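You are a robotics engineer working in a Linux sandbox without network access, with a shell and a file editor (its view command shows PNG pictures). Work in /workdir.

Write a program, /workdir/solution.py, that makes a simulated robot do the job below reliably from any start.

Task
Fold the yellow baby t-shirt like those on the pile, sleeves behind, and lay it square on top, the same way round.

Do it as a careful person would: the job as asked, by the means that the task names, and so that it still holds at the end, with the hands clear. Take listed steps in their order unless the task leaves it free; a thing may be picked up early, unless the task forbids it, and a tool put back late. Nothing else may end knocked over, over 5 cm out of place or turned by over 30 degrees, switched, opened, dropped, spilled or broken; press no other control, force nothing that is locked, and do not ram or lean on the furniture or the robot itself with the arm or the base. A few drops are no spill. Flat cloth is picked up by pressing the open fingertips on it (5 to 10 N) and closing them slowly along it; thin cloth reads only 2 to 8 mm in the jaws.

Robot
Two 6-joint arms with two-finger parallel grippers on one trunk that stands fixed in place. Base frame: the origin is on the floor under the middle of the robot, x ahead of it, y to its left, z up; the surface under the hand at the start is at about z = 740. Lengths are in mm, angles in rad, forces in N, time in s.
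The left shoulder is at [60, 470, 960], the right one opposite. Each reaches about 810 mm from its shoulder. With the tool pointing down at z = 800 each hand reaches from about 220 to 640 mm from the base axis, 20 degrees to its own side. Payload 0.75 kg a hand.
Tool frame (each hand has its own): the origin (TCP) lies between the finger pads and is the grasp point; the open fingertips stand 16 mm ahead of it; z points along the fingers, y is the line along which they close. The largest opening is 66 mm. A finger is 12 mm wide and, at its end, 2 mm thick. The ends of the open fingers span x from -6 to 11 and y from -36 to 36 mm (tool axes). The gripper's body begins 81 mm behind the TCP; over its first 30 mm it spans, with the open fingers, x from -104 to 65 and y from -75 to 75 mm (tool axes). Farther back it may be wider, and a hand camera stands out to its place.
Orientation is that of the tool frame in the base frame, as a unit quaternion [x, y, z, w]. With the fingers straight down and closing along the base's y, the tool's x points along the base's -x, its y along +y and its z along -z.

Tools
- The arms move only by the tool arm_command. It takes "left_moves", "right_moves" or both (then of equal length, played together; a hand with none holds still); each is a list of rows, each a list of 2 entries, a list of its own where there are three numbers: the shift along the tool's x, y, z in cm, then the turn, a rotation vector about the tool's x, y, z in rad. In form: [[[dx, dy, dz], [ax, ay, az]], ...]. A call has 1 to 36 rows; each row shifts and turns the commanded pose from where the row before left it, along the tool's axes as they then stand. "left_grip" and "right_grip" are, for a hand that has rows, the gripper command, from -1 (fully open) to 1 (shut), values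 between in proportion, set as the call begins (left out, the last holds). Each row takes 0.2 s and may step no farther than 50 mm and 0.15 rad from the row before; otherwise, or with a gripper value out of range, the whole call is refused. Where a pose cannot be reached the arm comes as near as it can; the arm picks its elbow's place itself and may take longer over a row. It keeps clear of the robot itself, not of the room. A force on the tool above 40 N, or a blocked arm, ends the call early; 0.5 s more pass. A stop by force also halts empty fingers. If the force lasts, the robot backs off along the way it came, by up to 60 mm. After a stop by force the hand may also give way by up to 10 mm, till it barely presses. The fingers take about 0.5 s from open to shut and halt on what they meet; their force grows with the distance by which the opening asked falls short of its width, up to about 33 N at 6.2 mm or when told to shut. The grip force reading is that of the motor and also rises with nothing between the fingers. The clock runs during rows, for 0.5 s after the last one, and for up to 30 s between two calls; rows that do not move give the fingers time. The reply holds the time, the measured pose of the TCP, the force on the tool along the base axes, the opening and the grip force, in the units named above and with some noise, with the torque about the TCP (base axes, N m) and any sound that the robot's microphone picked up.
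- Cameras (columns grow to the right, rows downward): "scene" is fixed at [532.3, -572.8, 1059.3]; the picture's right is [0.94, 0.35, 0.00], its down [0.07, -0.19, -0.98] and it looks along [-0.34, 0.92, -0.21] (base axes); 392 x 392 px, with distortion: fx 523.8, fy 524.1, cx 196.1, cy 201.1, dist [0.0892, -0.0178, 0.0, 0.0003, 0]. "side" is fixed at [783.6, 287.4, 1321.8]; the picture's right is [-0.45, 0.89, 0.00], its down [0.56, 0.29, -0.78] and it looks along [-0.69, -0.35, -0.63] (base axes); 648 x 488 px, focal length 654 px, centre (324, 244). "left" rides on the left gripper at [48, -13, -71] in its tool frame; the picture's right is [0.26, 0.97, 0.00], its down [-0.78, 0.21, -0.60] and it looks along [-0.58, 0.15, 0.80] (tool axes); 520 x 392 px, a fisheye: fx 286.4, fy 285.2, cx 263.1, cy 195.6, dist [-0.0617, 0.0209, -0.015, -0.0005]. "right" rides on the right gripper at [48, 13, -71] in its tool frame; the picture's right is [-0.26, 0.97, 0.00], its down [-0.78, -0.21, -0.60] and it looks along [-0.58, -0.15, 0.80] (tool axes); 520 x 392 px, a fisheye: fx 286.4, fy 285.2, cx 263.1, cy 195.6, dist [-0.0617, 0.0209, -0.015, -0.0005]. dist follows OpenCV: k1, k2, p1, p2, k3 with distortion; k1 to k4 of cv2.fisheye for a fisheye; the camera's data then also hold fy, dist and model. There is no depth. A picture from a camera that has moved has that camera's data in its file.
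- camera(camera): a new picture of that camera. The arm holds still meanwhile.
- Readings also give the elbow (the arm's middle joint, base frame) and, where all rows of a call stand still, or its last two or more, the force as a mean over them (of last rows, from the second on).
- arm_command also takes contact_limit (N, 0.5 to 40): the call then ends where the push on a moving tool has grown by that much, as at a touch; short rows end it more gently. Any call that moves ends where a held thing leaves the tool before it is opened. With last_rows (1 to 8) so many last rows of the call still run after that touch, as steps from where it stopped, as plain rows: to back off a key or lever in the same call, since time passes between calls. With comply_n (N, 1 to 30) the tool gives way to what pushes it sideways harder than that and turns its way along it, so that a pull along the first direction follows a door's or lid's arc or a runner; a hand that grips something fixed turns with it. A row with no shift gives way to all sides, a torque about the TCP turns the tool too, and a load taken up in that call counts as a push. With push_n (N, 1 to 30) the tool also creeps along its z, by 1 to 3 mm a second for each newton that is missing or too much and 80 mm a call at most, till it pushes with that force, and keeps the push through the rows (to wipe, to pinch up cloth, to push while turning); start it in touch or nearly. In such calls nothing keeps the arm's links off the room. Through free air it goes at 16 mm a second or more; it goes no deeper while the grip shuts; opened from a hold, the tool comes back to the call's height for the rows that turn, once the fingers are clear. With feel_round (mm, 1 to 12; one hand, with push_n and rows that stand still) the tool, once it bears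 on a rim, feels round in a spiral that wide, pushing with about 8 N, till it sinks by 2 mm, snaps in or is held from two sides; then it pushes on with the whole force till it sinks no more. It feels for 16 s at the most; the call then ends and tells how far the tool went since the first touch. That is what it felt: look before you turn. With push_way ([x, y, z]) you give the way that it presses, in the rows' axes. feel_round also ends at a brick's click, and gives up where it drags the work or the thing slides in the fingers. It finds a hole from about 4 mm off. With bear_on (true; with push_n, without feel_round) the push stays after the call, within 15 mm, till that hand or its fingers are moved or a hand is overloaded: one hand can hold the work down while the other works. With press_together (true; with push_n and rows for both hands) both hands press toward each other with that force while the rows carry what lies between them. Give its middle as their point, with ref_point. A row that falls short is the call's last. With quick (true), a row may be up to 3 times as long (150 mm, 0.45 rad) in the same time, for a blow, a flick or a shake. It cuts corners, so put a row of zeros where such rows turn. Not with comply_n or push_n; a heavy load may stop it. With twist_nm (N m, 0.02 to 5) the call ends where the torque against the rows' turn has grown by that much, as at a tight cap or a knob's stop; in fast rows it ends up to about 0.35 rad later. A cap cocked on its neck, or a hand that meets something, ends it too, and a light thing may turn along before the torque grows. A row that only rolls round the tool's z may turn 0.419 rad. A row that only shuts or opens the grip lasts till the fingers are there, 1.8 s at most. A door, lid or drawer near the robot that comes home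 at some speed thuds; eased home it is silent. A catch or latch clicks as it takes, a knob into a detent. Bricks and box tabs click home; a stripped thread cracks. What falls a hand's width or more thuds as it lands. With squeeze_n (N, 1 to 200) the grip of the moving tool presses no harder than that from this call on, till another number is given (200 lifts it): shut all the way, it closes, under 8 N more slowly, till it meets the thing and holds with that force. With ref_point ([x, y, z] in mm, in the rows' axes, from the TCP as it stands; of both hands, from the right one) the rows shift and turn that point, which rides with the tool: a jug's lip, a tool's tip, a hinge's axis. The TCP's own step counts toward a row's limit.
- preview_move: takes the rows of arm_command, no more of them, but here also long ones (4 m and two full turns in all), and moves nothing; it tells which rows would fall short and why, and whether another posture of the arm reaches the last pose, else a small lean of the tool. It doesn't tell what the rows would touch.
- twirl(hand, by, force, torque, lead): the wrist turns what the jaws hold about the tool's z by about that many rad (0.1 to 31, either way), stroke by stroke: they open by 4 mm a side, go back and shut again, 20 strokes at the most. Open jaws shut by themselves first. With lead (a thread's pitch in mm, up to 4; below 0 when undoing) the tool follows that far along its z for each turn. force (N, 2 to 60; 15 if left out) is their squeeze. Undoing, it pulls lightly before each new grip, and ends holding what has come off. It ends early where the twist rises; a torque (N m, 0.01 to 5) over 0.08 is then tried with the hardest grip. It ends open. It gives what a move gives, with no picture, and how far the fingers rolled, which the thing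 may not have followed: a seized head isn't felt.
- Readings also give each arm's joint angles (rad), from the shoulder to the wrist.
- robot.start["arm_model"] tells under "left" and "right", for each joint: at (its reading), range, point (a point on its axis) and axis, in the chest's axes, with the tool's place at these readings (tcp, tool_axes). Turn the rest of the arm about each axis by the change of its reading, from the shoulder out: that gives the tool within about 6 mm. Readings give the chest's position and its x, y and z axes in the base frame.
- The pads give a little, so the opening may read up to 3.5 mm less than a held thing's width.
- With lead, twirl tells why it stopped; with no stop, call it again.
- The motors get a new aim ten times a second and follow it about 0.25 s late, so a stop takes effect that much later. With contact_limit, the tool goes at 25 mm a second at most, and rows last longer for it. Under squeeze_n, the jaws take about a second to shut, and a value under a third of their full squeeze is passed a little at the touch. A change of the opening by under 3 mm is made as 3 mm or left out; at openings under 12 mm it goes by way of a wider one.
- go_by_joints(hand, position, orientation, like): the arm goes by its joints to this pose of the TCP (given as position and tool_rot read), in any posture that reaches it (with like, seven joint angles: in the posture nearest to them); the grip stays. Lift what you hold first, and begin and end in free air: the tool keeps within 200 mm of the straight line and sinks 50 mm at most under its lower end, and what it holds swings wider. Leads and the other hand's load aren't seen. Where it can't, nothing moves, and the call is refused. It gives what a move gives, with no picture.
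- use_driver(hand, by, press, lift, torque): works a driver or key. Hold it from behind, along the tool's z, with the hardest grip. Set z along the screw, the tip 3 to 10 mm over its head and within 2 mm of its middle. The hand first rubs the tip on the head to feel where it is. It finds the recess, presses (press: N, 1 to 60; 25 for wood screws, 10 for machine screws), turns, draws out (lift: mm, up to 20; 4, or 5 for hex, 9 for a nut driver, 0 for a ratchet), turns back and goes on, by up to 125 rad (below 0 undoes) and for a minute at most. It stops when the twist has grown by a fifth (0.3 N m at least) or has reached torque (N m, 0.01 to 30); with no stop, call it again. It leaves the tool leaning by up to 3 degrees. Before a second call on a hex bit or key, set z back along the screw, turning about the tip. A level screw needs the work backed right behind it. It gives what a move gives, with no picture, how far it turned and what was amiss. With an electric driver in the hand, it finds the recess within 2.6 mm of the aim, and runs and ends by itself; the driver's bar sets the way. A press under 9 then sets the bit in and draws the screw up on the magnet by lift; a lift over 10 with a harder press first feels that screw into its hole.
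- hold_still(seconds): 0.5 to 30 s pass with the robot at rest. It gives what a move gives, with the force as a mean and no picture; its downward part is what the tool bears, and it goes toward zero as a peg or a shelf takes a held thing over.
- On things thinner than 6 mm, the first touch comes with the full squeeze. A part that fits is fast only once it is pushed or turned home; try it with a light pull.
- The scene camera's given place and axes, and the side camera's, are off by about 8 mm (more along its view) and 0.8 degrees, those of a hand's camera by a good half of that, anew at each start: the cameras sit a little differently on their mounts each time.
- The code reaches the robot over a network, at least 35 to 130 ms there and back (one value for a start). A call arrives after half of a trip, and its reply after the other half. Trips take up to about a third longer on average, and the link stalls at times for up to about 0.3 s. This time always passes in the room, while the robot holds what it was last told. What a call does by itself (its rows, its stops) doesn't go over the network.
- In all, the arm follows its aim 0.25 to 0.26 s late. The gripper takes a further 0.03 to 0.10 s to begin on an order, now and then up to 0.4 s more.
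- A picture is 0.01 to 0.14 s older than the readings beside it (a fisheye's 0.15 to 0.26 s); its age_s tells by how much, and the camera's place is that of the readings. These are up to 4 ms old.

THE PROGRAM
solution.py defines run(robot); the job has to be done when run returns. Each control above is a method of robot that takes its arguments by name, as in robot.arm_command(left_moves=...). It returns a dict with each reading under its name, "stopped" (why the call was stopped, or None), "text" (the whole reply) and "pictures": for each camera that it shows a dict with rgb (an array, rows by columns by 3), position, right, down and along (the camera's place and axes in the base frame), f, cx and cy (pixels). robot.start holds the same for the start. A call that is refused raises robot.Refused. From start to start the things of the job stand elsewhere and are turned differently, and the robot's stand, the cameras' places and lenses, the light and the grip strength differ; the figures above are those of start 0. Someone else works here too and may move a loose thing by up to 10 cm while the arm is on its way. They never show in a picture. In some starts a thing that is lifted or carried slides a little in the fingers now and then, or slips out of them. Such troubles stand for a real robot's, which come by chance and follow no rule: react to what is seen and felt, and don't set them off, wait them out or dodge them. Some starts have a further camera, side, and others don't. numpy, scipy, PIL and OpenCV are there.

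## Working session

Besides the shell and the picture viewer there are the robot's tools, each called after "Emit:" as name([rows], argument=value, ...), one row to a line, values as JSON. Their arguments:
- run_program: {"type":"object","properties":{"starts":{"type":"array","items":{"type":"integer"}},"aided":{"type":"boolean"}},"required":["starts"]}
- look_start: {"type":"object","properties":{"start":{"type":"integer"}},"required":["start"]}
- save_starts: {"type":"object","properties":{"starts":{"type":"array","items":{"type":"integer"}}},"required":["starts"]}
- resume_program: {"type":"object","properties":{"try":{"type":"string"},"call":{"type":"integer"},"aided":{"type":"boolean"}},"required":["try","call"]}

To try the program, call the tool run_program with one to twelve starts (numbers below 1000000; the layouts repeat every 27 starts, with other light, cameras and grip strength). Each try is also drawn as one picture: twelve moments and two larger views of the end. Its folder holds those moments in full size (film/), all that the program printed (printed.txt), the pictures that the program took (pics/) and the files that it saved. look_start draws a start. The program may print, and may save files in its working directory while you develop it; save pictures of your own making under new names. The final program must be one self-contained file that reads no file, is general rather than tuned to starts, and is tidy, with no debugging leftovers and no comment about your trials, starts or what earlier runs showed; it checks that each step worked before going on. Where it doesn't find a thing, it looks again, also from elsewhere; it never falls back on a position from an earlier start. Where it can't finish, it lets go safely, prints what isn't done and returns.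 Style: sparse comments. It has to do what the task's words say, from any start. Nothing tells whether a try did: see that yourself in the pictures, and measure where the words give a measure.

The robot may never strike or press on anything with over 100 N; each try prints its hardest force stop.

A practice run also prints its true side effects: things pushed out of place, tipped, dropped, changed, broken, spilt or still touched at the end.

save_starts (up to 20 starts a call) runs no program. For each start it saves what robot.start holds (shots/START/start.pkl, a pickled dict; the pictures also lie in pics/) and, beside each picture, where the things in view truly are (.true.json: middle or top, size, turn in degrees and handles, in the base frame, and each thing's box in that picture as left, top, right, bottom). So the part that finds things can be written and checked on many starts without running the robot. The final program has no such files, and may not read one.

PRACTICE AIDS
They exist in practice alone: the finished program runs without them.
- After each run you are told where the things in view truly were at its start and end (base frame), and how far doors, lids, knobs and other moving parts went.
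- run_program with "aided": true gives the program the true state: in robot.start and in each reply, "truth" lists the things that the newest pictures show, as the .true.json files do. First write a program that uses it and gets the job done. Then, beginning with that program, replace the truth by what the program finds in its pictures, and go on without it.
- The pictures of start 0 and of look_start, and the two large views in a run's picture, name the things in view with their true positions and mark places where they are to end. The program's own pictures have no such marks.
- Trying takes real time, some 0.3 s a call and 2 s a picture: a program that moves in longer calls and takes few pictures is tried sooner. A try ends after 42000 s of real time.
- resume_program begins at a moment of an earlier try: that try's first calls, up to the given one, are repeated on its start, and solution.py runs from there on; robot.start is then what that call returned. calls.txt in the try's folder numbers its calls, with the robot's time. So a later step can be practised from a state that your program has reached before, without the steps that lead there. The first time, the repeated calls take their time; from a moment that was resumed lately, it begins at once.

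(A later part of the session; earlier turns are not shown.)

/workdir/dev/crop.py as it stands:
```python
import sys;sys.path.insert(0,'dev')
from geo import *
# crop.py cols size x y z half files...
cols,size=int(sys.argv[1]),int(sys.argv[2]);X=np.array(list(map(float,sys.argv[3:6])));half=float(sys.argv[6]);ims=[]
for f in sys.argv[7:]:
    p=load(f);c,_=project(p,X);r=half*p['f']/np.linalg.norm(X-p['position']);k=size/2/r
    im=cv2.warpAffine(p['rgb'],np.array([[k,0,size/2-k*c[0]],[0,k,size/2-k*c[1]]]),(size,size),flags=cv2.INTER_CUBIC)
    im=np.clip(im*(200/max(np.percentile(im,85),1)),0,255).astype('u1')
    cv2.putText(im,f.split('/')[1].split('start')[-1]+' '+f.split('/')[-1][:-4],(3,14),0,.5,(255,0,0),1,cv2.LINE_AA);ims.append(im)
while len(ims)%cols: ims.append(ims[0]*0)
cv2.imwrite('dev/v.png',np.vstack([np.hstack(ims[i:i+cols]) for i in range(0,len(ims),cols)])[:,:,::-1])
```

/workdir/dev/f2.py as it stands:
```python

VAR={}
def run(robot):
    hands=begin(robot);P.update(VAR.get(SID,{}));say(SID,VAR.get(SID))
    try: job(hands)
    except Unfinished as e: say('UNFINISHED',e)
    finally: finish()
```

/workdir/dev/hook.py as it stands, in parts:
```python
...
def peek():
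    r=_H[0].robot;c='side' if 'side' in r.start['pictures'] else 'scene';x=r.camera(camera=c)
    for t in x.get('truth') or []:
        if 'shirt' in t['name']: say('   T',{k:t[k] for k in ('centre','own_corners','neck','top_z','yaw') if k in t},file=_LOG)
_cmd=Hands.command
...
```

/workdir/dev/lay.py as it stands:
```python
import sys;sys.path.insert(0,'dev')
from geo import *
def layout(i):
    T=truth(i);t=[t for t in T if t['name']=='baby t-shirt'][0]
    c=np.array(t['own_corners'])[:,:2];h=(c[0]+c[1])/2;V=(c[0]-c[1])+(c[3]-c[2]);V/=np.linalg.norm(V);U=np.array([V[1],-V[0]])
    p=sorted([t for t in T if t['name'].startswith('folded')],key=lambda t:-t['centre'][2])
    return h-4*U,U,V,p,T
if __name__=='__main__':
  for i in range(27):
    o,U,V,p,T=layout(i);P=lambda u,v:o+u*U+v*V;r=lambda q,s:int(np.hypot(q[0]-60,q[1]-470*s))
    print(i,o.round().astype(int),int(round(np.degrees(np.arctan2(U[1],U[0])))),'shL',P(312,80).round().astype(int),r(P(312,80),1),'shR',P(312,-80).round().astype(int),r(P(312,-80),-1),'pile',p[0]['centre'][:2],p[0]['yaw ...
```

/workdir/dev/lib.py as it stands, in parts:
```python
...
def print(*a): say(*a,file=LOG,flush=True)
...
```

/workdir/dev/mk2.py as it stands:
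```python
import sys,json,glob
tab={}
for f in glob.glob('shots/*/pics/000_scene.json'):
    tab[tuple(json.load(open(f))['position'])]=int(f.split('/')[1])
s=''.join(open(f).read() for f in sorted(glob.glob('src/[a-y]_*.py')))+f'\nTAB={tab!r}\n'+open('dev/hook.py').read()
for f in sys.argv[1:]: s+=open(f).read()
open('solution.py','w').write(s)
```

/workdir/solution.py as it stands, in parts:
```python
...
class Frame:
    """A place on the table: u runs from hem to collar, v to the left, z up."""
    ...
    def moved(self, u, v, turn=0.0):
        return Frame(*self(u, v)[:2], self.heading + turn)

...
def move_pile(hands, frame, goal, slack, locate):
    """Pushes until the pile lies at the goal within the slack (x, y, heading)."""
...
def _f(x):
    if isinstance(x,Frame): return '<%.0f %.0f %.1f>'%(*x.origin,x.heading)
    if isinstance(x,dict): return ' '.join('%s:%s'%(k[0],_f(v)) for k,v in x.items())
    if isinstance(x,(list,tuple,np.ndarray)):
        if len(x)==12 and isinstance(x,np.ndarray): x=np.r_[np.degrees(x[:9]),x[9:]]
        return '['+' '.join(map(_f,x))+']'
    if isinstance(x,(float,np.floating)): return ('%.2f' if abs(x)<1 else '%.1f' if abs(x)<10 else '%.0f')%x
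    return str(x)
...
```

```bash
cd /workdir; cat > dev/t2.py <<'E'
import sys,os;sys.path.insert(0,'/workdir/dev');os.chdir('/workdir')
from lay import layout
import numpy as np,importlib.util,time
L=[layout(i)[3][0] for i in range(27)]
os.chdir('/tmp/mock');sp=importlib.util.spec_from_file_location('S','/workdir/solution.py');S=importlib.util.module_from_spec(sp);sp.loader.exec_module(S)
rng=np.random.default_rng(0);S.note=lambda*a:0
for i,p in enumerate(L):
    home=S.Frame(*p['centre'][:2],p['yaw']+90);log=[]
    S.push=lambda h,a,b,w,o:log.append('%d:%.0f'%(w,np.linalg.norm(a.origin-b.origin)))
    loc=lambda e:e.moved(*rng.normal(0,5,2),rng.normal(0,4))
    t=time.time()
    try:
        w=S.move_pile(None,home,S.Frame(352,-150,26),[22,14,9],loc);log.append('|');e=S.move_pile(None,w,home,[20,20,12],loc)
    except S.Unfinished as x: log.append(str(x))
    print(i,S._f(home),*log,'%.2f'%(time.time()-t))
E
python3 dev/t2.py
```

```text
0 <339 -351 36.0> 90:171 90:31 | -90:194 180:27 0.09
1 <438 -334 -5.0> 90:203 | -90:202 0.04
2 <337 -366 29.0> 90:216 | -90:222 0.04
3 <326 -397 10.0> 90:248 | -90:251 0.04
4 <477 -348 18.0> 90:234 | -90:234 0.04
5 <443 -514 24.0> 90:375 | -90:374 0.04
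6 <422 -416 -4.0> 90:275 | -90:280 0.04
7 <324 -273 -24.0> 90:126 | -90:142 0.04
8 <449 -419 -16.0> 90:286 | -90:287 0.04
9 <401 -439 -32.0> 90:293 | -90:287 0.04
10 <438 -453 11.0> 90:315 | -90:323 0.04
11 <405 -369 -7.0> 90:225 | -90:223 0.04
12 <463 -338 -2.0> 90:218 | -90:228 0.04
13 <467 -398 -10.0> 90:273 | -90:276 0.04
14 <456 -505 -29.0> 90:370 | -90:377 0.04
15 <381 -260 -19.0> 90:114 | -90:111 0.04
16 <421 -414 -21.0> 90:273 | -90:267 0.04
17 <390 -401 39.0> 90:254 | -90:253 0.04
18 <462 -306 24.0> 90:191 | -90:187 0.04
19 <460 -364 -19.0> 90:240 | -90:244 0.04
20 <518 -491 3.0> 90:379 | -90:381 0.04
21 <386 -266 41.0> 90:121 | -90:128 0.04
22 <322 -308 15.0> 90:159 -90:39 90:28 | -90:159 0.08
23 <417 -300 18.0> 90:163 | -90:164 0.04
24 <344 -444 -6.0> 90:294 | -90:294 0.04
25 <324 -404 -10.0> 90:256 | -90:253 0.04
26 <470 -391 20.0> 90:268 | -90:273 0.04
```

```bash
cd /workdir; cat > dev/v2.py <<'E'
VAR={0:dict(),1:dict(tuck=120),2:dict(w_top=74,w_hem=66,force=8),4:dict(w_top=66,w_hem=60,force=8,tuck=120),7:dict(force=8,side_open=48),10:dict(tuck=110,least=3.9),
 13:dict(w_top=66,w_hem=60,least=3.9),14:dict(w_top=74,w_hem=62,tuck=110,side_open=48),18:dict(tuck=90,force=8),19:dict(tuck=120,force=8,least=3.9),21:dict(side_open=48),24:dict(tuck=110,w_top=68,w_hem=56,force=8)}
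E
python3 dev/mk2.py dev/f2.py dev/v2.py; timeout 250 python3 dev/mock.py 14 2>&1 | tail -7
```

```text
UNFINISHED a move is out of the arms' reach
time 0.0
Traceback (most recent call last):
  File "/workdir/dev/mock.py", line 59, in <module>
    print('worst',R.worst)
                  ^^^^^^^
AttributeError: 'Robot' object has no attribute 'worst'
```

Emit:
run_program(starts=[0,1,2,4,7,10,13,14,18,19,21,24], aided=true)

```text
start 0: the program ran to its end; ended at 149 s after 81 calls; force stops 0; side effects: baby pile was pushed out of place; picture: runs/016_start0/film.png
truly, at the start (base frame, mm): baby t-shirt middle [462.0, 69.0, 742.0], its own corners (two of the hem, then the upper outer ends) [[276.0, 199.0, 742.0], [283.0, -70.0, 744.0], [554.0, -138.0, 743.0], [544.0, 280.0, 743.0]], the middle of its top edge [622.0, 73.0, 742.0], 100% lying open; folded baby t-shirt middle [339.0, -351.0, 770.0], turned -54.0 degrees; folded baby t-shirt middle [340.0, -361.0, 750.0], turned -57.0 degrees
truly, at the end (base frame, mm): baby t-shirt middle [455.0, 25.0, 749.0], its own corners (two of the hem, then the upper outer ends) [[284.0, 20.0, 744.0], [295.0, 37.0, 741.0], [547.0, 49.0, 741.0], [552.0, -9.0, 752.0]], the middle of its top edge [603.0, 30.0, 742.0], 46% lying open; folded baby t-shirt middle [337.0, -203.0, 770.0], turned -82.0 degrees; folded baby t-shirt middle [337.0, -199.0, 750.0], turned -82.0 degrees
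0 {}
side2 <263 23 -0.8> [112 118 136 144 154]
UNFINISHED the pile could not be pushed into place
time 149.3

start 1: the program ran to its end; ended at 214 s after 118 calls; force stops 0; side effects: none; picture: runs/016_start1/film.png
truly, at the start (base frame, mm): baby t-shirt middle [380.0, 33.0, 742.0], its own corners (two of the hem, then the upper outer ends) [[179.0, 139.0, 742.0], [220.0, -127.0, 744.0], [498.0, -160.0, 743.0], [435.0, 253.0, 743.0]], the middle of its top edge [539.0, 58.0, 742.0], 100% lying open; folded baby t-shirt middle [438.0, -334.0, 770.0], turned -95.0 degrees; folded baby t-shirt middle [434.0, -347.0, 750.0], turned -97.0 degrees
truly, at the end (base frame, mm): baby t-shirt middle [431.0, -350.0, 782.0], its own corners (two of the hem, then the upper outer ends) [[478.0, -321.0, 786.0], [486.0, -430.0, 745.0], [454.0, -396.0, 789.0], [425.0, -264.0, 761.0]], the middle of its top edge [535.0, -326.0, 782.0], 40% lying open; folded baby t-shirt middle [446.0, -341.0, 770.0], turned -95.0 degrees; folded baby t-shirt middle [444.0, -345.0, 750.0], turned -94.0 degrees
1 {'tuck': 120}
side2 <265 15 3.0> [118 130 150 158 158]
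laid -103 89 [[83 87 85] [89 105 105]]
time 214.2

start 2: the program ran to its end; ended at 107 s after 63 calls; force stops 0; side effects: baby pile was pushed out of place; picture: runs/016_start2/film.png
truly, at the start (base frame, mm): baby t-shirt middle [409.0, -41.0, 742.0], its own corners (two of the hem, then the upper outer ends) [[228.0, 95.0, 742.0], [225.0, -174.0, 744.0], [494.0, -251.0, 743.0], [498.0, 167.0, 743.0]], the middle of its top edge [569.0, -42.0, 742.0], 100% lying open; folded baby t-shirt middle [337.0, -366.0, 770.0], turned -61.0 degrees; folded baby t-shirt middle [337.0, -372.0, 750.0], turned -64.0 degrees
truly, at the end (base frame, mm): baby t-shirt middle [443.0, 43.0, 748.0], its own corners (two of the hem, then the upper outer ends) [[279.0, 53.0, 747.0], [275.0, 63.0, 741.0], [529.0, 50.0, 741.0], [544.0, -1.0, 745.0]], the middle of its top edge [588.0, 32.0, 742.0], 45% lying open; folded baby t-shirt middle [275.0, -159.0, 770.0], turned -57.0 degrees; folded baby t-shirt middle [271.0, -161.0, 750.0], turned -62.0 degrees
2 {'w_top': 74, 'w_hem': 66, 'force': 8}
side2 <245 68 -6.9> [110 116 126 140 162]
UNFINISHED the pile cannot be pushed from any side
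time 107.2

start 4: the program ran to its end; ended at 157 s after 93 calls; force stops 0; side effects: none; picture: runs/016_start4/film.png
truly, at the start (base frame, mm): baby t-shirt middle [441.0, 34.0, 742.0], its own corners (two of the hem, then the upper outer ends) [[265.0, 176.0, 742.0], [253.0, -93.0, 744.0], [519.0, -179.0, 743.0], [537.0, 239.0, 743.0]], the middle of its top edge [601.0, 27.0, 742.0], 100% lying open; folded baby t-shirt middle [477.0, -348.0, 770.0], turned -72.0 degrees; folded baby t-shirt middle [477.0, -351.0, 750.0], turned -75.0 degrees
truly, at the end (base frame, mm): baby t-shirt middle [473.0, -356.0, 783.0], its own corners (two of the hem, then the upper outer ends) [[524.0, -292.0, 791.0], [557.0, -420.0, 743.0], [455.0, -417.0, 785.0], [414.0, -308.0, 792.0]], the middle of its top edge [558.0, -323.0, 765.0], 37% lying open; folded baby t-shirt middle [466.0, -362.0, 770.0], turned -62.0 degrees; rubber duck middle [800.0, -410.0, 778.0], turned -125.0 degrees
4 {'w_top': 66, 'w_hem': 60, 'force': 8, 'tuck': 120}
side2 <253 37 -3.5> [116 118 128 140 146]
!t95 laid -93 85 [[90 91 75] [107 109 85]]
time 157.2

start 7: the program ran to its end; ended at 189 s after 113 calls; force stops 0; side effects: none; picture: runs/016_start7/film.png
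truly, at the start (base frame, mm): baby t-shirt middle [392.0, 67.0, 742.0], its own corners (two of the hem, then the upper outer ends) [[210.0, 202.0, 742.0], [209.0, -67.0, 744.0], [478.0, -142.0, 743.0], [480.0, 276.0, 743.0]], the middle of its top edge [552.0, 66.0, 742.0], 100% lying open; folded baby t-shirt middle [324.0, -273.0, 770.0], turned -114.0 degrees; folded baby t-shirt middle [317.0, -283.0, 750.0], turned -117.0 degrees
truly, at the end (base frame, mm): baby t-shirt middle [313.0, -271.0, 782.0], its own corners (two of the hem, then the upper outer ends) [[385.0, -210.0, 765.0], [316.0, -355.0, 785.0], [336.0, -297.0, 785.0], [373.0, -156.0, 741.0]], the middle of its top edge [420.0, -296.0, 782.0], 41% lying open
7 {'force': 8, 'side_open': 48}
side2 <255 62 -4.6> [118 136 148 162 164]
laid -107 91 [[98 113 89] [87 85 79]]
time 188.3

start 10: the program ran to its end; ended at 141 s after 77 calls; force stops 0; side effects: baby pile was pushed out of place; baby tee is still touched; picture: runs/016_start10/film.png
truly, at the start (base frame, mm): baby t-shirt middle [431.0, -110.0, 742.0], its own corners (two of the hem, then the upper outer ends) [[227.0, -12.0, 742.0], [278.0, -277.0, 744.0], [557.0, -299.0, 743.0], [478.0, 111.0, 743.0]], the middle of its top edge [590.0, -80.0, 742.0], 100% lying open; folded baby t-shirt middle [438.0, -453.0, 770.0], turned -79.0 degrees; folded baby t-shirt middle [438.0, -456.0, 750.0], turned -81.0 degrees
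truly, at the end (base frame, mm): baby t-shirt middle [430.0, 50.0, 749.0], its own corners (two of the hem, then the upper outer ends) [[278.0, 51.0, 745.0], [261.0, 56.0, 741.0], [514.0, 72.0, 741.0], [534.0, 24.0, 745.0]], the middle of its top edge [573.0, 53.0, 742.0], 45% lying open; folded baby t-shirt middle [342.0, -150.0, 750.0], turned -62.0 degrees; folded baby t-shirt middle [340.0, -151.0, 770.0], turned -61.0 degrees
10 {'tuck': 110, 'least': 3.9}
side2 <251 49 -1.8> [112 120 132 144 144]
UNFINISHED the cloth could not be picked up
time 140.8

start 13: the program ran to its end; ended at 224 s after 128 calls; force stops 0; side effects: none; picture: runs/016_start13/film.png
truly, at the start (base frame, mm): baby t-shirt middle [445.0, -11.0, 742.0], its own corners (two of the hem, then the upper outer ends) [[249.0, 103.0, 742.0], [278.0, -164.0, 744.0], [555.0, -209.0, 743.0], [509.0, 207.0, 743.0]], the middle of its top edge [605.0, 7.0, 742.0], 100% lying open; folded baby t-shirt middle [467.0, -398.0, 770.0], turned -100.0 degrees; folded baby t-shirt middle [462.0, -414.0, 750.0], turned -103.0 degrees
truly, at the end (base frame, mm): baby t-shirt middle [440.0, -401.0, 784.0], its own corners (two of the hem, then the upper outer ends) [[517.0, -377.0, 783.0], [449.0, -508.0, 742.0], [434.0, -421.0, 785.0], [498.0, -314.0, 741.0]], the middle of its top edge [535.0, -429.0, 769.0], 39% lying open; folded baby t-shirt middle [443.0, -401.0, 770.0], turned -104.0 degrees; folded baby t-shirt middle [443.0, -409.0, 750.0], turned -110.0 degrees; rubber duck middle [800.0, -460.0, 778.0], turned -125.0 degrees
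13 {'w_top': 66, 'w_hem': 60, 'least': 3.9}
side2 <252 66 -5.0> [106 118 138 152 164]
laid -101 87 [[87 111 75] [105 103 87]]
time 223.4

start 14: the program ran to its end; ended at 0 s after 0 calls; force stops 0; side effects: none; picture: runs/016_start14/film.png
truly, at the start (base frame, mm): baby t-shirt middle [384.0, -84.0, 742.0], its own corners (two of the hem, then the upper outer ends) [[223.0, 76.0, 742.0], [184.0, -190.0, 744.0], [440.0, -303.0, 743.0], [501.0, 110.0, 743.0]], the middle of its top edge [543.0, -107.0, 742.0], 100% lying open; folded baby t-shirt middle [456.0, -505.0, 770.0], turned -119.0 degrees; folded baby t-shirt middle [449.0, -512.0, 750.0], turned -121.0 degrees
truly, at the end (base frame, mm): baby t-shirt middle [384.0, -84.0, 742.0], its own corners (two of the hem, then the upper outer ends) [[223.0, 76.0, 742.0], [184.0, -190.0, 744.0], [440.0, -303.0, 743.0], [501.0, 110.0, 743.0]], the middle of its top edge [543.0, -107.0, 742.0], 100% lying open; folded baby t-shirt middle [456.0, -505.0, 770.0], turned -119.0 degrees; folded baby t-shirt middle [449.0, -512.0, 750.0], turned -121.0 degrees
14 {'w_top': 74, 'w_hem': 62, 'tuck': 110, 'side_open': 48}
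UNFINISHED a move is out of the arms' reach
time 0.0

start 18: the program ran to its end; ended at 134 s after 76 calls; force stops 0; side effects: baby pile was pushed out of place; baby tee is still touched; picture: runs/016_start18/film.png
truly, at the start (base frame, mm): baby t-shirt middle [406.0, 21.0, 742.0], its own corners (two of the hem, then the upper outer ends) [[194.0, 100.0, 742.0], [269.0, -159.0, 744.0], [549.0, -156.0, 743.0], [433.0, 246.0, 743.0]], the middle of its top edge [561.0, 65.0, 742.0], 100% lying open; folded baby t-shirt middle [462.0, -306.0, 770.0], turned -66.0 degrees; folded baby t-shirt middle [463.0, -309.0, 750.0], turned -68.0 degrees
truly, at the end (base frame, mm): baby t-shirt middle [447.0, 17.0, 748.0], its own corners (two of the hem, then the upper outer ends) [[280.0, 0.0, 747.0], [279.0, 13.0, 741.0], [542.0, 39.0, 741.0], [545.0, 6.0, 745.0]], the middle of its top edge [592.0, 27.0, 746.0], 47% lying open; folded baby t-shirt middle [366.0, -177.0, 750.0], turned -63.0 degrees; folded baby t-shirt middle [366.0, -182.0, 770.0], turned -67.0 degrees
18 {'tuck': 90, 'force': 8}
side2 <259 11 2.0> [110 122 136 152 160]
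!t123 UNFINISHED the cloth could not be picked up
time 133.7

start 19: the program ran to its end; ended at 191 s after 108 calls; force stops 0; side effects: none; picture: runs/016_start19/film.png
truly, at the start (base frame, mm): baby t-shirt middle [498.0, -95.0, 742.0], its own corners (two of the hem, then the upper outer ends) [[306.0, 27.0, 742.0], [326.0, -242.0, 744.0], [600.0, -297.0, 743.0], [570.0, 120.0, 743.0]], the middle of its top edge [658.0, -83.0, 742.0], 100% lying open; folded baby t-shirt middle [460.0, -364.0, 770.0], turned -109.0 degrees; folded baby t-shirt middle [454.0, -378.0, 750.0], turned -112.0 degrees
truly, at the end (base frame, mm): baby t-shirt middle [438.0, -325.0, 774.0], its own corners (two of the hem, then the upper outer ends) [[460.0, -248.0, 742.0], [500.0, -345.0, 782.0], [397.0, -379.0, 792.0], [422.0, -297.0, 780.0]], the middle of its top edge [523.0, -401.0, 782.0], 35% lying open; folded baby t-shirt middle [429.0, -389.0, 770.0], turned -120.0 degrees; folded baby t-shirt middle [419.0, -382.0, 750.0], turned -112.0 degrees
19 {'tuck': 120, 'force': 8, 'least': 3.9}
side2 <251 72 -4.7> [106 116 126 138 144]
!t140 laid -95 83 [[110 91 77] [101 85 77]]
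time 190.9

start 21: the program ran to its end; ended at 196 s after 109 calls; force stops 0; side effects: none; picture: runs/016_start21/film.png
truly, at the start (base frame, mm): baby t-shirt middle [469.0, 124.0, 742.0], its own corners (two of the hem, then the upper outer ends) [[281.0, 251.0, 742.0], [292.0, -18.0, 744.0], [564.0, -81.0, 743.0], [548.0, 336.0, 743.0]], the middle of its top edge [629.0, 130.0, 742.0], 100% lying open; folded baby t-shirt middle [386.0, -266.0, 770.0], turned -49.0 degrees; folded baby t-shirt middle [387.0, -276.0, 750.0], turned -52.0 degrees
truly, at the end (base frame, mm): baby t-shirt middle [375.0, -280.0, 782.0], its own corners (two of the hem, then the upper outer ends) [[388.0, -234.0, 790.0], [465.0, -316.0, 755.0], [392.0, -295.0, 787.0], [329.0, -201.0, 741.0]], the middle of its top edge [453.0, -199.0, 781.0], 40% lying open; folded baby t-shirt middle [389.0, -269.0, 770.0], turned -49.0 degrees; folded baby t-shirt middle [387.0, -273.0, 750.0], turned -50.0 degrees
21 {'side_open': 48}
side2 <248 13 3.0> [112 128 146 162 158]
laid -107 93 [[97 101 91] [92 91 77]]
time 195.2

start 24: the program ran to its end; ended at 270 s after 147 calls; force stops 1, the hardest at 48 N; side effects: none; picture: runs/016_start24/film.png
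truly, at the start (base frame, mm): baby t-shirt middle [449.0, -60.0, 742.0], its own corners (two of the hem, then the upper outer ends) [[227.0, -18.0, 742.0], [345.0, -260.0, 744.0], [620.0, -209.0, 743.0], [436.0, 167.0, 743.0]], the middle of its top edge [594.0, 11.0, 742.0], 100% lying open; folded baby t-shirt middle [344.0, -444.0, 770.0], turned -96.0 degrees; folded baby t-shirt middle [339.0, -458.0, 750.0], turned -99.0 degrees
truly, at the end (base frame, mm): baby t-shirt middle [339.0, -414.0, 785.0], its own corners (two of the hem, then the upper outer ends) [[323.0, -349.0, 747.0], [369.0, -389.0, 782.0], [335.0, -490.0, 781.0], [298.0, -380.0, 788.0]], the middle of its top edge [401.0, -478.0, 782.0], 35% lying open; folded baby t-shirt middle [350.0, -459.0, 770.0], turned -102.0 degrees; folded baby t-shirt middle [350.0, -453.0, 750.0], turned -98.0 degrees
24 {'tuck': 110, 'w_top': 68, 'w_hem': 56, 'force': 8}
side2 <253 69 -5.0> [108 112 124 134 138]
!t192 !t203 laid -89 85 [[151 109 11] [64 73 79]]
time 269.9
```

```bash
cd /workdir; cat > dev/tops2.py <<'E'
import cv2,numpy as np,sys,glob,re
# tops2.py run scale names starts : picks the top view that follows each named note
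run=sys.argv[1];sc=float(sys.argv[2]);names=sys.argv[3].split(',');rows=[]
for s in sys.argv[4:]:
    fs=sorted(glob.glob(f'runs/{run}_start{s}/top*.png'));L=open(f'runs/{run}_start{s}/log.txt').read()
    n=len(re.findall('^## slid',L,re.M));idx=dict(side1=n,side2=n+1,strip=n+2,hem=n+3,laid=n+4,end=len(fs)-1);ims=[]
    for k in names:
        g=glob.glob(f'runs/{run}_start{s}/top*_{k}.png')
        im=cv2.imread(sorted(g)[-1]) if g else cv2.imread(fs[idx[k]]) if idx.get(k,99)<len(fs) and '_' not in fs[0].split('/')[-1] else np.zeros((320,320,3),'u1')
        ims.append(cv2.resize(im[10:310,50:270],None,fx=sc,fy=sc,interpolation=cv2.INTER_AREA if sc<1 else cv2.INTER_CUBIC))
    rows.append(np.hstack(ims))
per=max(1,int(1990/rows[0].shape[1]))
while len(rows)%per: rows.append(rows[0]*0)
cv2.imwrite('dev/v.png',np.vstack([np.hstack(rows[i:i+per]) for i in range(0,len(rows),per)]))
E
python3 dev/tops2.py 016 1.1 side2,hem,laid,end 1 4 7 13 19 21 24 10
```

```text
(no output)
```

View /workdir/dev/v.png

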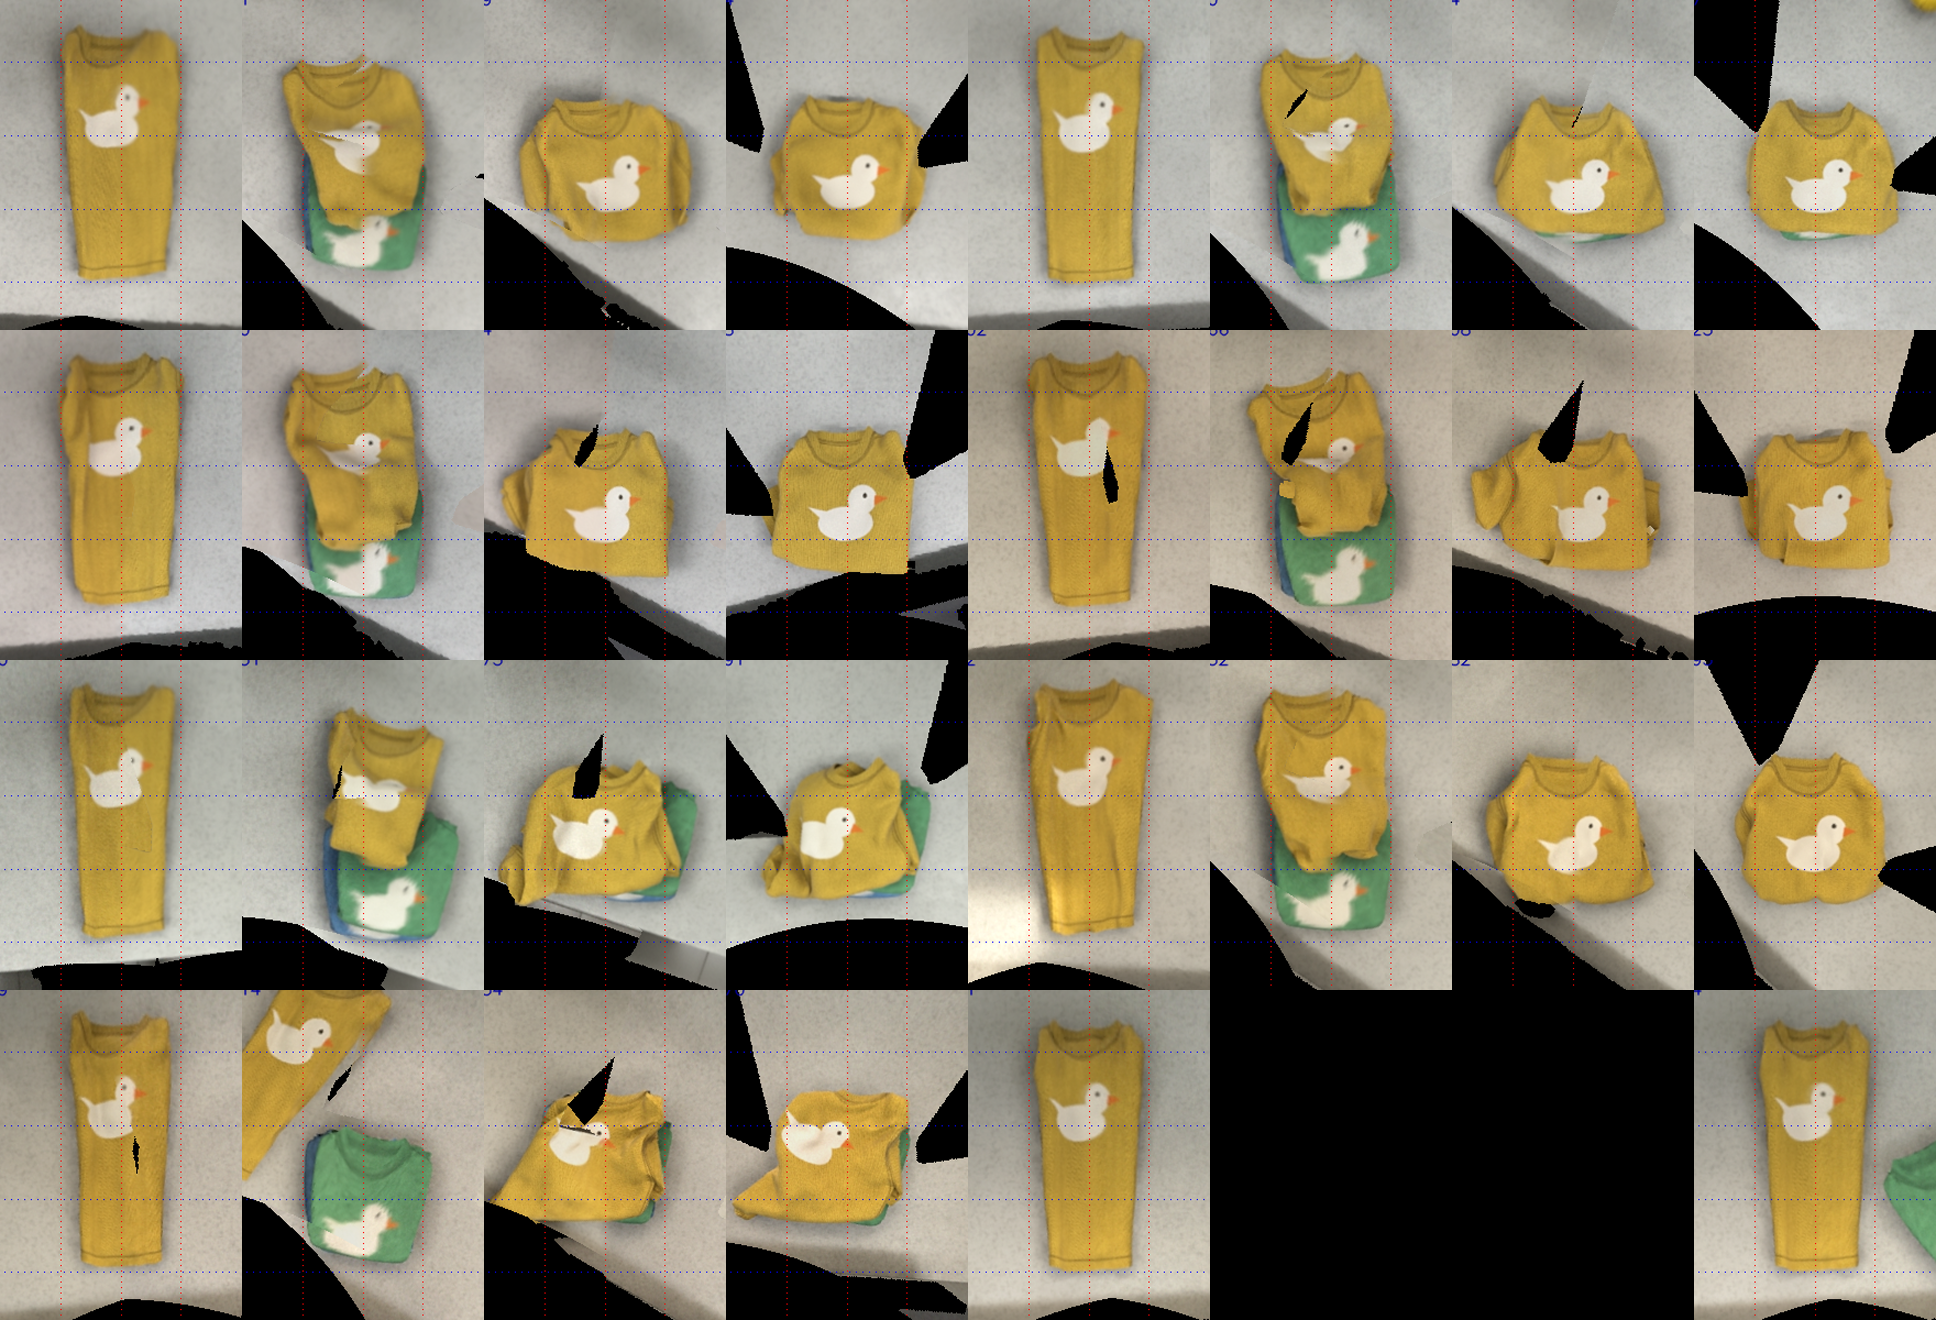

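```bash
cd /workdir; for s in 1 4 7 13 21; do echo $s $(ls runs/016_start$s/pics | grep -E 'side.png|scene.png' | tail -n 9); done; f() { ls runs/016_start$1/pics/*_$2.png | tail -n $3 | head -n 5; }; for s in 1 4 7 13 21; do echo == $s; grep -E '^## |^   T.*own' runs/016_start$s/log.txt | awk '/side2/{f=1} f' | cut -c1-200 | sed 's/\.0//g; s/.centre.: //; s/own_corners//' | grep -v -E 'push|stack'; done
```

```text
1 044_side.png 058_side.png 090_side.png 110_side.png 118_side.png 125_side.png 127_side.png 135_side.png 144_side.png
4 024_side.png 038_side.png 057_side.png 079_side.png 088_side.png 095_side.png 098_side.png 106_side.png 115_side.png
7 044_side.png 064_side.png 083_side.png 103_side.png 111_side.png 118_side.png 121_side.png 129_side.png 138_side.png
13 045_side.png 072_side.png 090_side.png 110_side.png 118_side.png 136_side.png 139_side.png 146_side.png 156_side.png
21 045_side.png 061_side.png 079_side.png 100_side.png 108_side.png 116_side.png 118_side.png 126_side.png 135_side.png
== 1
## side2 <265 15 3> [118 130 150 158 158]
   T {[454, 26, 749], '': [[280, 16, 742], [290, 14, 741], [551, 18, 741], [552, 22, 753]], 'neck': [602, 45, 742], 'top_z': 770}
## pile 0.65 <440 -338 -4.2>
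## pile 0.64 <381 -156 31.8>
## pile 0.68 <400 -184 47.2>
## pile 0.66 <362 -167 32.8>
   T {[454, 26, 749], '': [[280, 16, 742], [290, 14, 741], [551, 18, 741], [552, 22, 753]], 'neck': [602, 45, 742], 'top_z': 770}
## bite l:[7.6 [1 0.56 -3.4]] r:[2.7 [-2.8 -0.19 -3.9]]
## bite r:[3.2 [-0.74 0.21 -4.4]]
## bite r:[2.7 [3.6 2.9 -4.2]]
   T {[459, -91, 825], '': [[422, -98, 802], [462, -156, 806], [455, -98, 741], [470, -94, 750]], 'neck': [504, -24, 742], 'top_z': 926}
   T {[420, -119, 778], '': [[403, -104, 783], [458, -165, 778], [453, -103, 741], [469, -100, 744]], 'neck': [503, -41, 742], 'top_z': 820}
## shoulders [164 17] 0.48 65
## bite l:[4.9 [-2.1 -1.2 -4.2]] r:[4.3 [-0.87 4.2 -4.1]]
   T {[381, -165, 906], '': [[393, -105, 783], [478, -170, 768], [420, -191, 946], [355, -79, 890]], 'neck': [403, -126, 1004], 'top_z': 1033
   T {[293, -226, 842], '': [[376, -133, 792], [442, -232, 746], [314, -272, 857], [235, -140, 819]], 'neck': [290, -203, 928], 'top_z': 945}
## laid -103 89 [[83 87 85] [89 105 105]]
   T {[352, -184, 783], '': [[375, -133, 786], [440, -222, 744], [395, -209, 789], [299, -114, 766]], 'neck': [426, -107, 782], 'top_z': 824}
   T {[431, -350, 782], '': [[478, -321, 786], [486, -430, 745], [454, -396, 789], [425, -264, 761]], 'neck': [535, -326, 782], 'top_z': 823}
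== 4
## side2 <253 37 -3.5> [116 118 128 140 146]
   T {[435, 29, 749], '': [[265, 28, 746], [261, 36, 741], [524, 64, 741], [530, 10, 745]], 'neck': [584, 21, 742], 'top_z': 766}
## pile 0.66 <481 -352 19>
## pile 0.63 <368 -144 33.7>
   T {[435, 29, 749], '': [[265, 28, 746], [261, 36, 741], [524, 64, 741], [530, 10, 745]], 'neck': [584, 21, 742], 'top_z': 766}
## bite l:[0.60 [0.74 4.2 -7.6]] r:[00 [-3.2 -2 10]]
## bite l:[00 [-1.4 3.2 -6.2]] r:[2.5 [-4.2 -1.1 -4.5]]
## bite l:[3.1 [2.6 0.24 -7.7]] r:[3.4 [-2 0.62 -4.8]]
   T {[466, -69, 817], '': [[439, -90, 800], [471, -130, 801], [429, -80, 741], [482, -81, 747]], 'neck': [530, -1, 742], 'top_z': 921}
   T {[433, -93, 771], '': [[423, -86, 754], [466, -151, 768], [431, -80, 741], [484, -91, 745]], 'neck': [525, -21, 742], 'top_z': 816}
## shoulders [176 11] 2.2 59
## bite l:[3.9 [-2.4 -1.2 -2.5]] r:[5.3 [-2.8 5.4 -1.2]]
   T {[389, -131, 898], '': [[421, -63, 750], [467, -148, 757], [421, -165, 909], [380, -68, 892]], 'neck': [413, -112, 1004], 'top_z': 1025}
   T {[306, -192, 839], '': [[391, -78, 797], [459, -198, 746], [325, -244, 828], [273, -151, 817]], 'neck': [305, -193, 926], 'top_z': 944}
## laid -93 85 [[90 91 75] [107 109 85]]
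   T {[360, -155, 784], '': [[394, -80, 791], [459, -200, 745], [356, -218, 785], [292, -122, 792]], 'neck': [436, -102, 767], 'top_z': 812}
   T {[473, -356, 783], '': [[524, -292, 791], [557, -420, 743], [455, -417, 785], [414, -308, 792]], 'neck': [558, -323, 765], 'top_z': 809}
== 7
## side2 <255 62 -4.6> [118 136 148 162 164]
   T {[446, 47, 748], '': [[275, 65, 741], [279, 48, 742], [549, 41, 741], [550, 37, 747]], 'neck': [594, 46, 742], 'top_z': 772}
## pile 0.68 <329 -272 -23.2>
## pile 0.65 <331 -147 26.2>
   T {[446, 47, 748], '': [[275, 65, 741], [279, 48, 742], [549, 41, 741], [550, 37, 747]], 'neck': [594, 46, 742], 'top_z': 772}
## bite l:[6.2 [3.8 -0.46 -3.7]] r:[3.6 [1.3 -2 -1.7]]
## bite r:[3.6 [2.7 02 -2.9]]
## bite r:[5.8 [2.7 2.2 -2.3]]
   T {[441, -75, 807], '': [[398, -89, 802], [419, -136, 810], [477, -33, 741], [475, -44, 745]], 'neck': [513, -5, 742], 'top_z': 910}
   T {[407, -97, 770], '': [[366, -95, 789], [395, -153, 782], [474, -48, 741], [471, -58, 745]], 'neck': [510, -25, 742], 'top_z': 817}
## shoulders [195 16] 1.3 59
## bite l:[3.8 [-5.8 -4.5 -2.2]] r:[5.3 [-1.5 4.7 -1.7]]
   T {[347, -142, 928], '': [[359, -92, 786], [408, -172, 784], [387, -147, 968], [304, -35, 917]], 'neck': [387, -101, 1017], 'top_z': 1055}
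   T {[234, -189, 849], '': [[311, -56, 772], [364, -211, 785], [251, -215, 862], [181, -88, 842]], 'neck': [249, -169, 921], 'top_z': 949}
## laid -107 91 [[98 113 89] [87 85 79]]
   T {[304, -153, 783], '': [[314, -62, 764], [364, -212, 785], [339, -157, 785], [281, -28, 741]], 'neck': [398, -98, 782], 'top_z': 813}
   T {[313, -271, 782], '': [[385, -210, 765], [316, -355, 785], [336, -297, 785], [373, -156, 741]], 'neck': [420, -296, 782], 'top_z': 813}
== 13
## side2 <252 66 -5> [106 118 138 152 164]
   T {[442, 47, 748], '': [[279, 50, 746], [275, 67, 741], [538, 65, 741], [545, 6, 745]], 'neck': [590, 39, 742], 'top_z': 767}
## pile 0.69 <475 -399 -8.8>
## pile 0.65 <357 -126 21.3>
   T {[442, 47, 748], '': [[279, 50, 746], [275, 67, 741], [538, 65, 741], [545, 6, 745]], 'neck': [590, 39, 742], 'top_z': 767}
## bite l:[2.1 [2.5 0.98 -4.5]] r:[3.4 [-3.9 -1.6 -4.2]]
## bite l:[00 [-1.2 4.7 -5.6]] r:[6.5 [-4.7 -2.1 -4.7]]
## bite l:[2.1 [3.1 -1.3 -4.2]]
   T {[466, -74, 800], '': [[428, -78, 794], [449, -132, 792], [473, -32, 741], [525, -61, 745]], 'neck': [530, -2, 742], 'top_z': 902}
   T {[437, -91, 770], '': [[417, -76, 769], [446, -149, 767], [474, -39, 741], [516, -80, 746]], 'neck': [534, -24, 742], 'top_z': 819}
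## shoulders [188 25] 11 63
## bite l:[3.4 [-5.2 -4.2 -3]] r:[5.5 [-0.37 3.8 -0.35]]
## bite l:[3.4 [-2.6 -4.7 -3.1]]
## bite l:[6.1 [-2.9 -7.8 -3.4]]
   T {[390, -125, 918], '': [[418, -68, 776], [458, -167, 767], [411, -148, 944], [367, -14, 899]], 'neck': [427, -102, 1018], 'top_z': 1049}
   T {[276, -166, 841], '': [[386, -72, 790], [414, -233, 742], [272, -206, 839], [218, -64, 809]], 'neck': [281, -159, 922], 'top_z': 949}
## laid -101 87 [[87 111 75] [105 103 87]]
   T {[341, -140, 784], '': [[388, -77, 784], [414, -223, 742], [349, -161, 785], [335, -19, 741]], 'neck': [434, -108, 770], 'top_z': 815}
   T {[440, -401, 784], '': [[517, -377, 783], [449, -508, 742], [434, -421, 785], [498, -314, 741]], 'neck': [535, -429, 769], 'top_z': 814}
== 21
## side2 <248 13 3> [112 128 146 162 158]
   T {[443, 29, 748], '': [[278, 12, 745], [284, 16, 741], [549, 52, 741], [547, 28, 746]], 'neck': [591, 46, 742], 'top_z': 771}
## pile 0.67 <390 -267 42.3>
## pile 0.66 <334 -180 34.1>
   T {[443, 29, 748], '': [[278, 12, 745], [284, 16, 741], [549, 52, 741], [547, 28, 746]], 'neck': [591, 46, 742], 'top_z': 771}
## bite l:[2.6 [2.5 0.81 -5.1]] r:[3.6 [1.8 -1.4 -2.1]]
## bite l:[4.4 [1.1 -1 -4.9]] r:[2.9 [3.5 -0.64 -1.8]]
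## bite r:[3.9 [3.4 1.3 -2.6]]
   T {[440, -84, 803], '': [[409, -106, 808], [419, -154, 803], [462, -33, 741], [479, -51, 745]], 'neck': [509, -4, 742], 'top_z': 907}
   T {[413, -111, 770], '': [[394, -117, 784], [403, -165, 782], [463, -52, 741], [476, -73, 746]], 'neck': [510, -31, 742], 'top_z': 823}
## shoulders [204 5.9] -1.3 61
## bite l:[3.6 [-2.6 0.65 -4.6]] r:[7.3 [-3.9 4.7 -0.21]]
   T {[359, -156, 921], '': [[388, -120, 786], [424, -176, 782], [386, -165, 947], [327, -64, 908]], 'neck': [393, -118, 1012], 'top_z': 1043
   T {[254, -228, 842], '': [[333, -140, 791], [396, -238, 756], [259, -256, 843], [211, -144, 815]], 'neck': [267, -208, 919], 'top_z': 939}
## laid -107 93 [[97 101 91] [92 91 77]]
   T {[314, -186, 784], '': [[334, -142, 790], [397, -237, 756], [328, -204, 787], [282, -100, 741]], 'neck': [404, -118, 781], 'top_z': 813}
   T {[375, -280, 782], '': [[388, -234, 790], [465, -316, 755], [392, -295, 787], [329, -201, 741]], 'neck': [453, -199, 781], 'top_z': 813}
```

```bash
cd /workdir; R=runs/016_start; python3 dev/crop.py 4 480 370 -140 860 200 ${R}1/pics/{110,118,125,127}_side.png ${R}7/pics/{103,111,118,121}_side.png ${R}21/pics/{100,108,116,118}_side.png
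```

```text
(no output)
```

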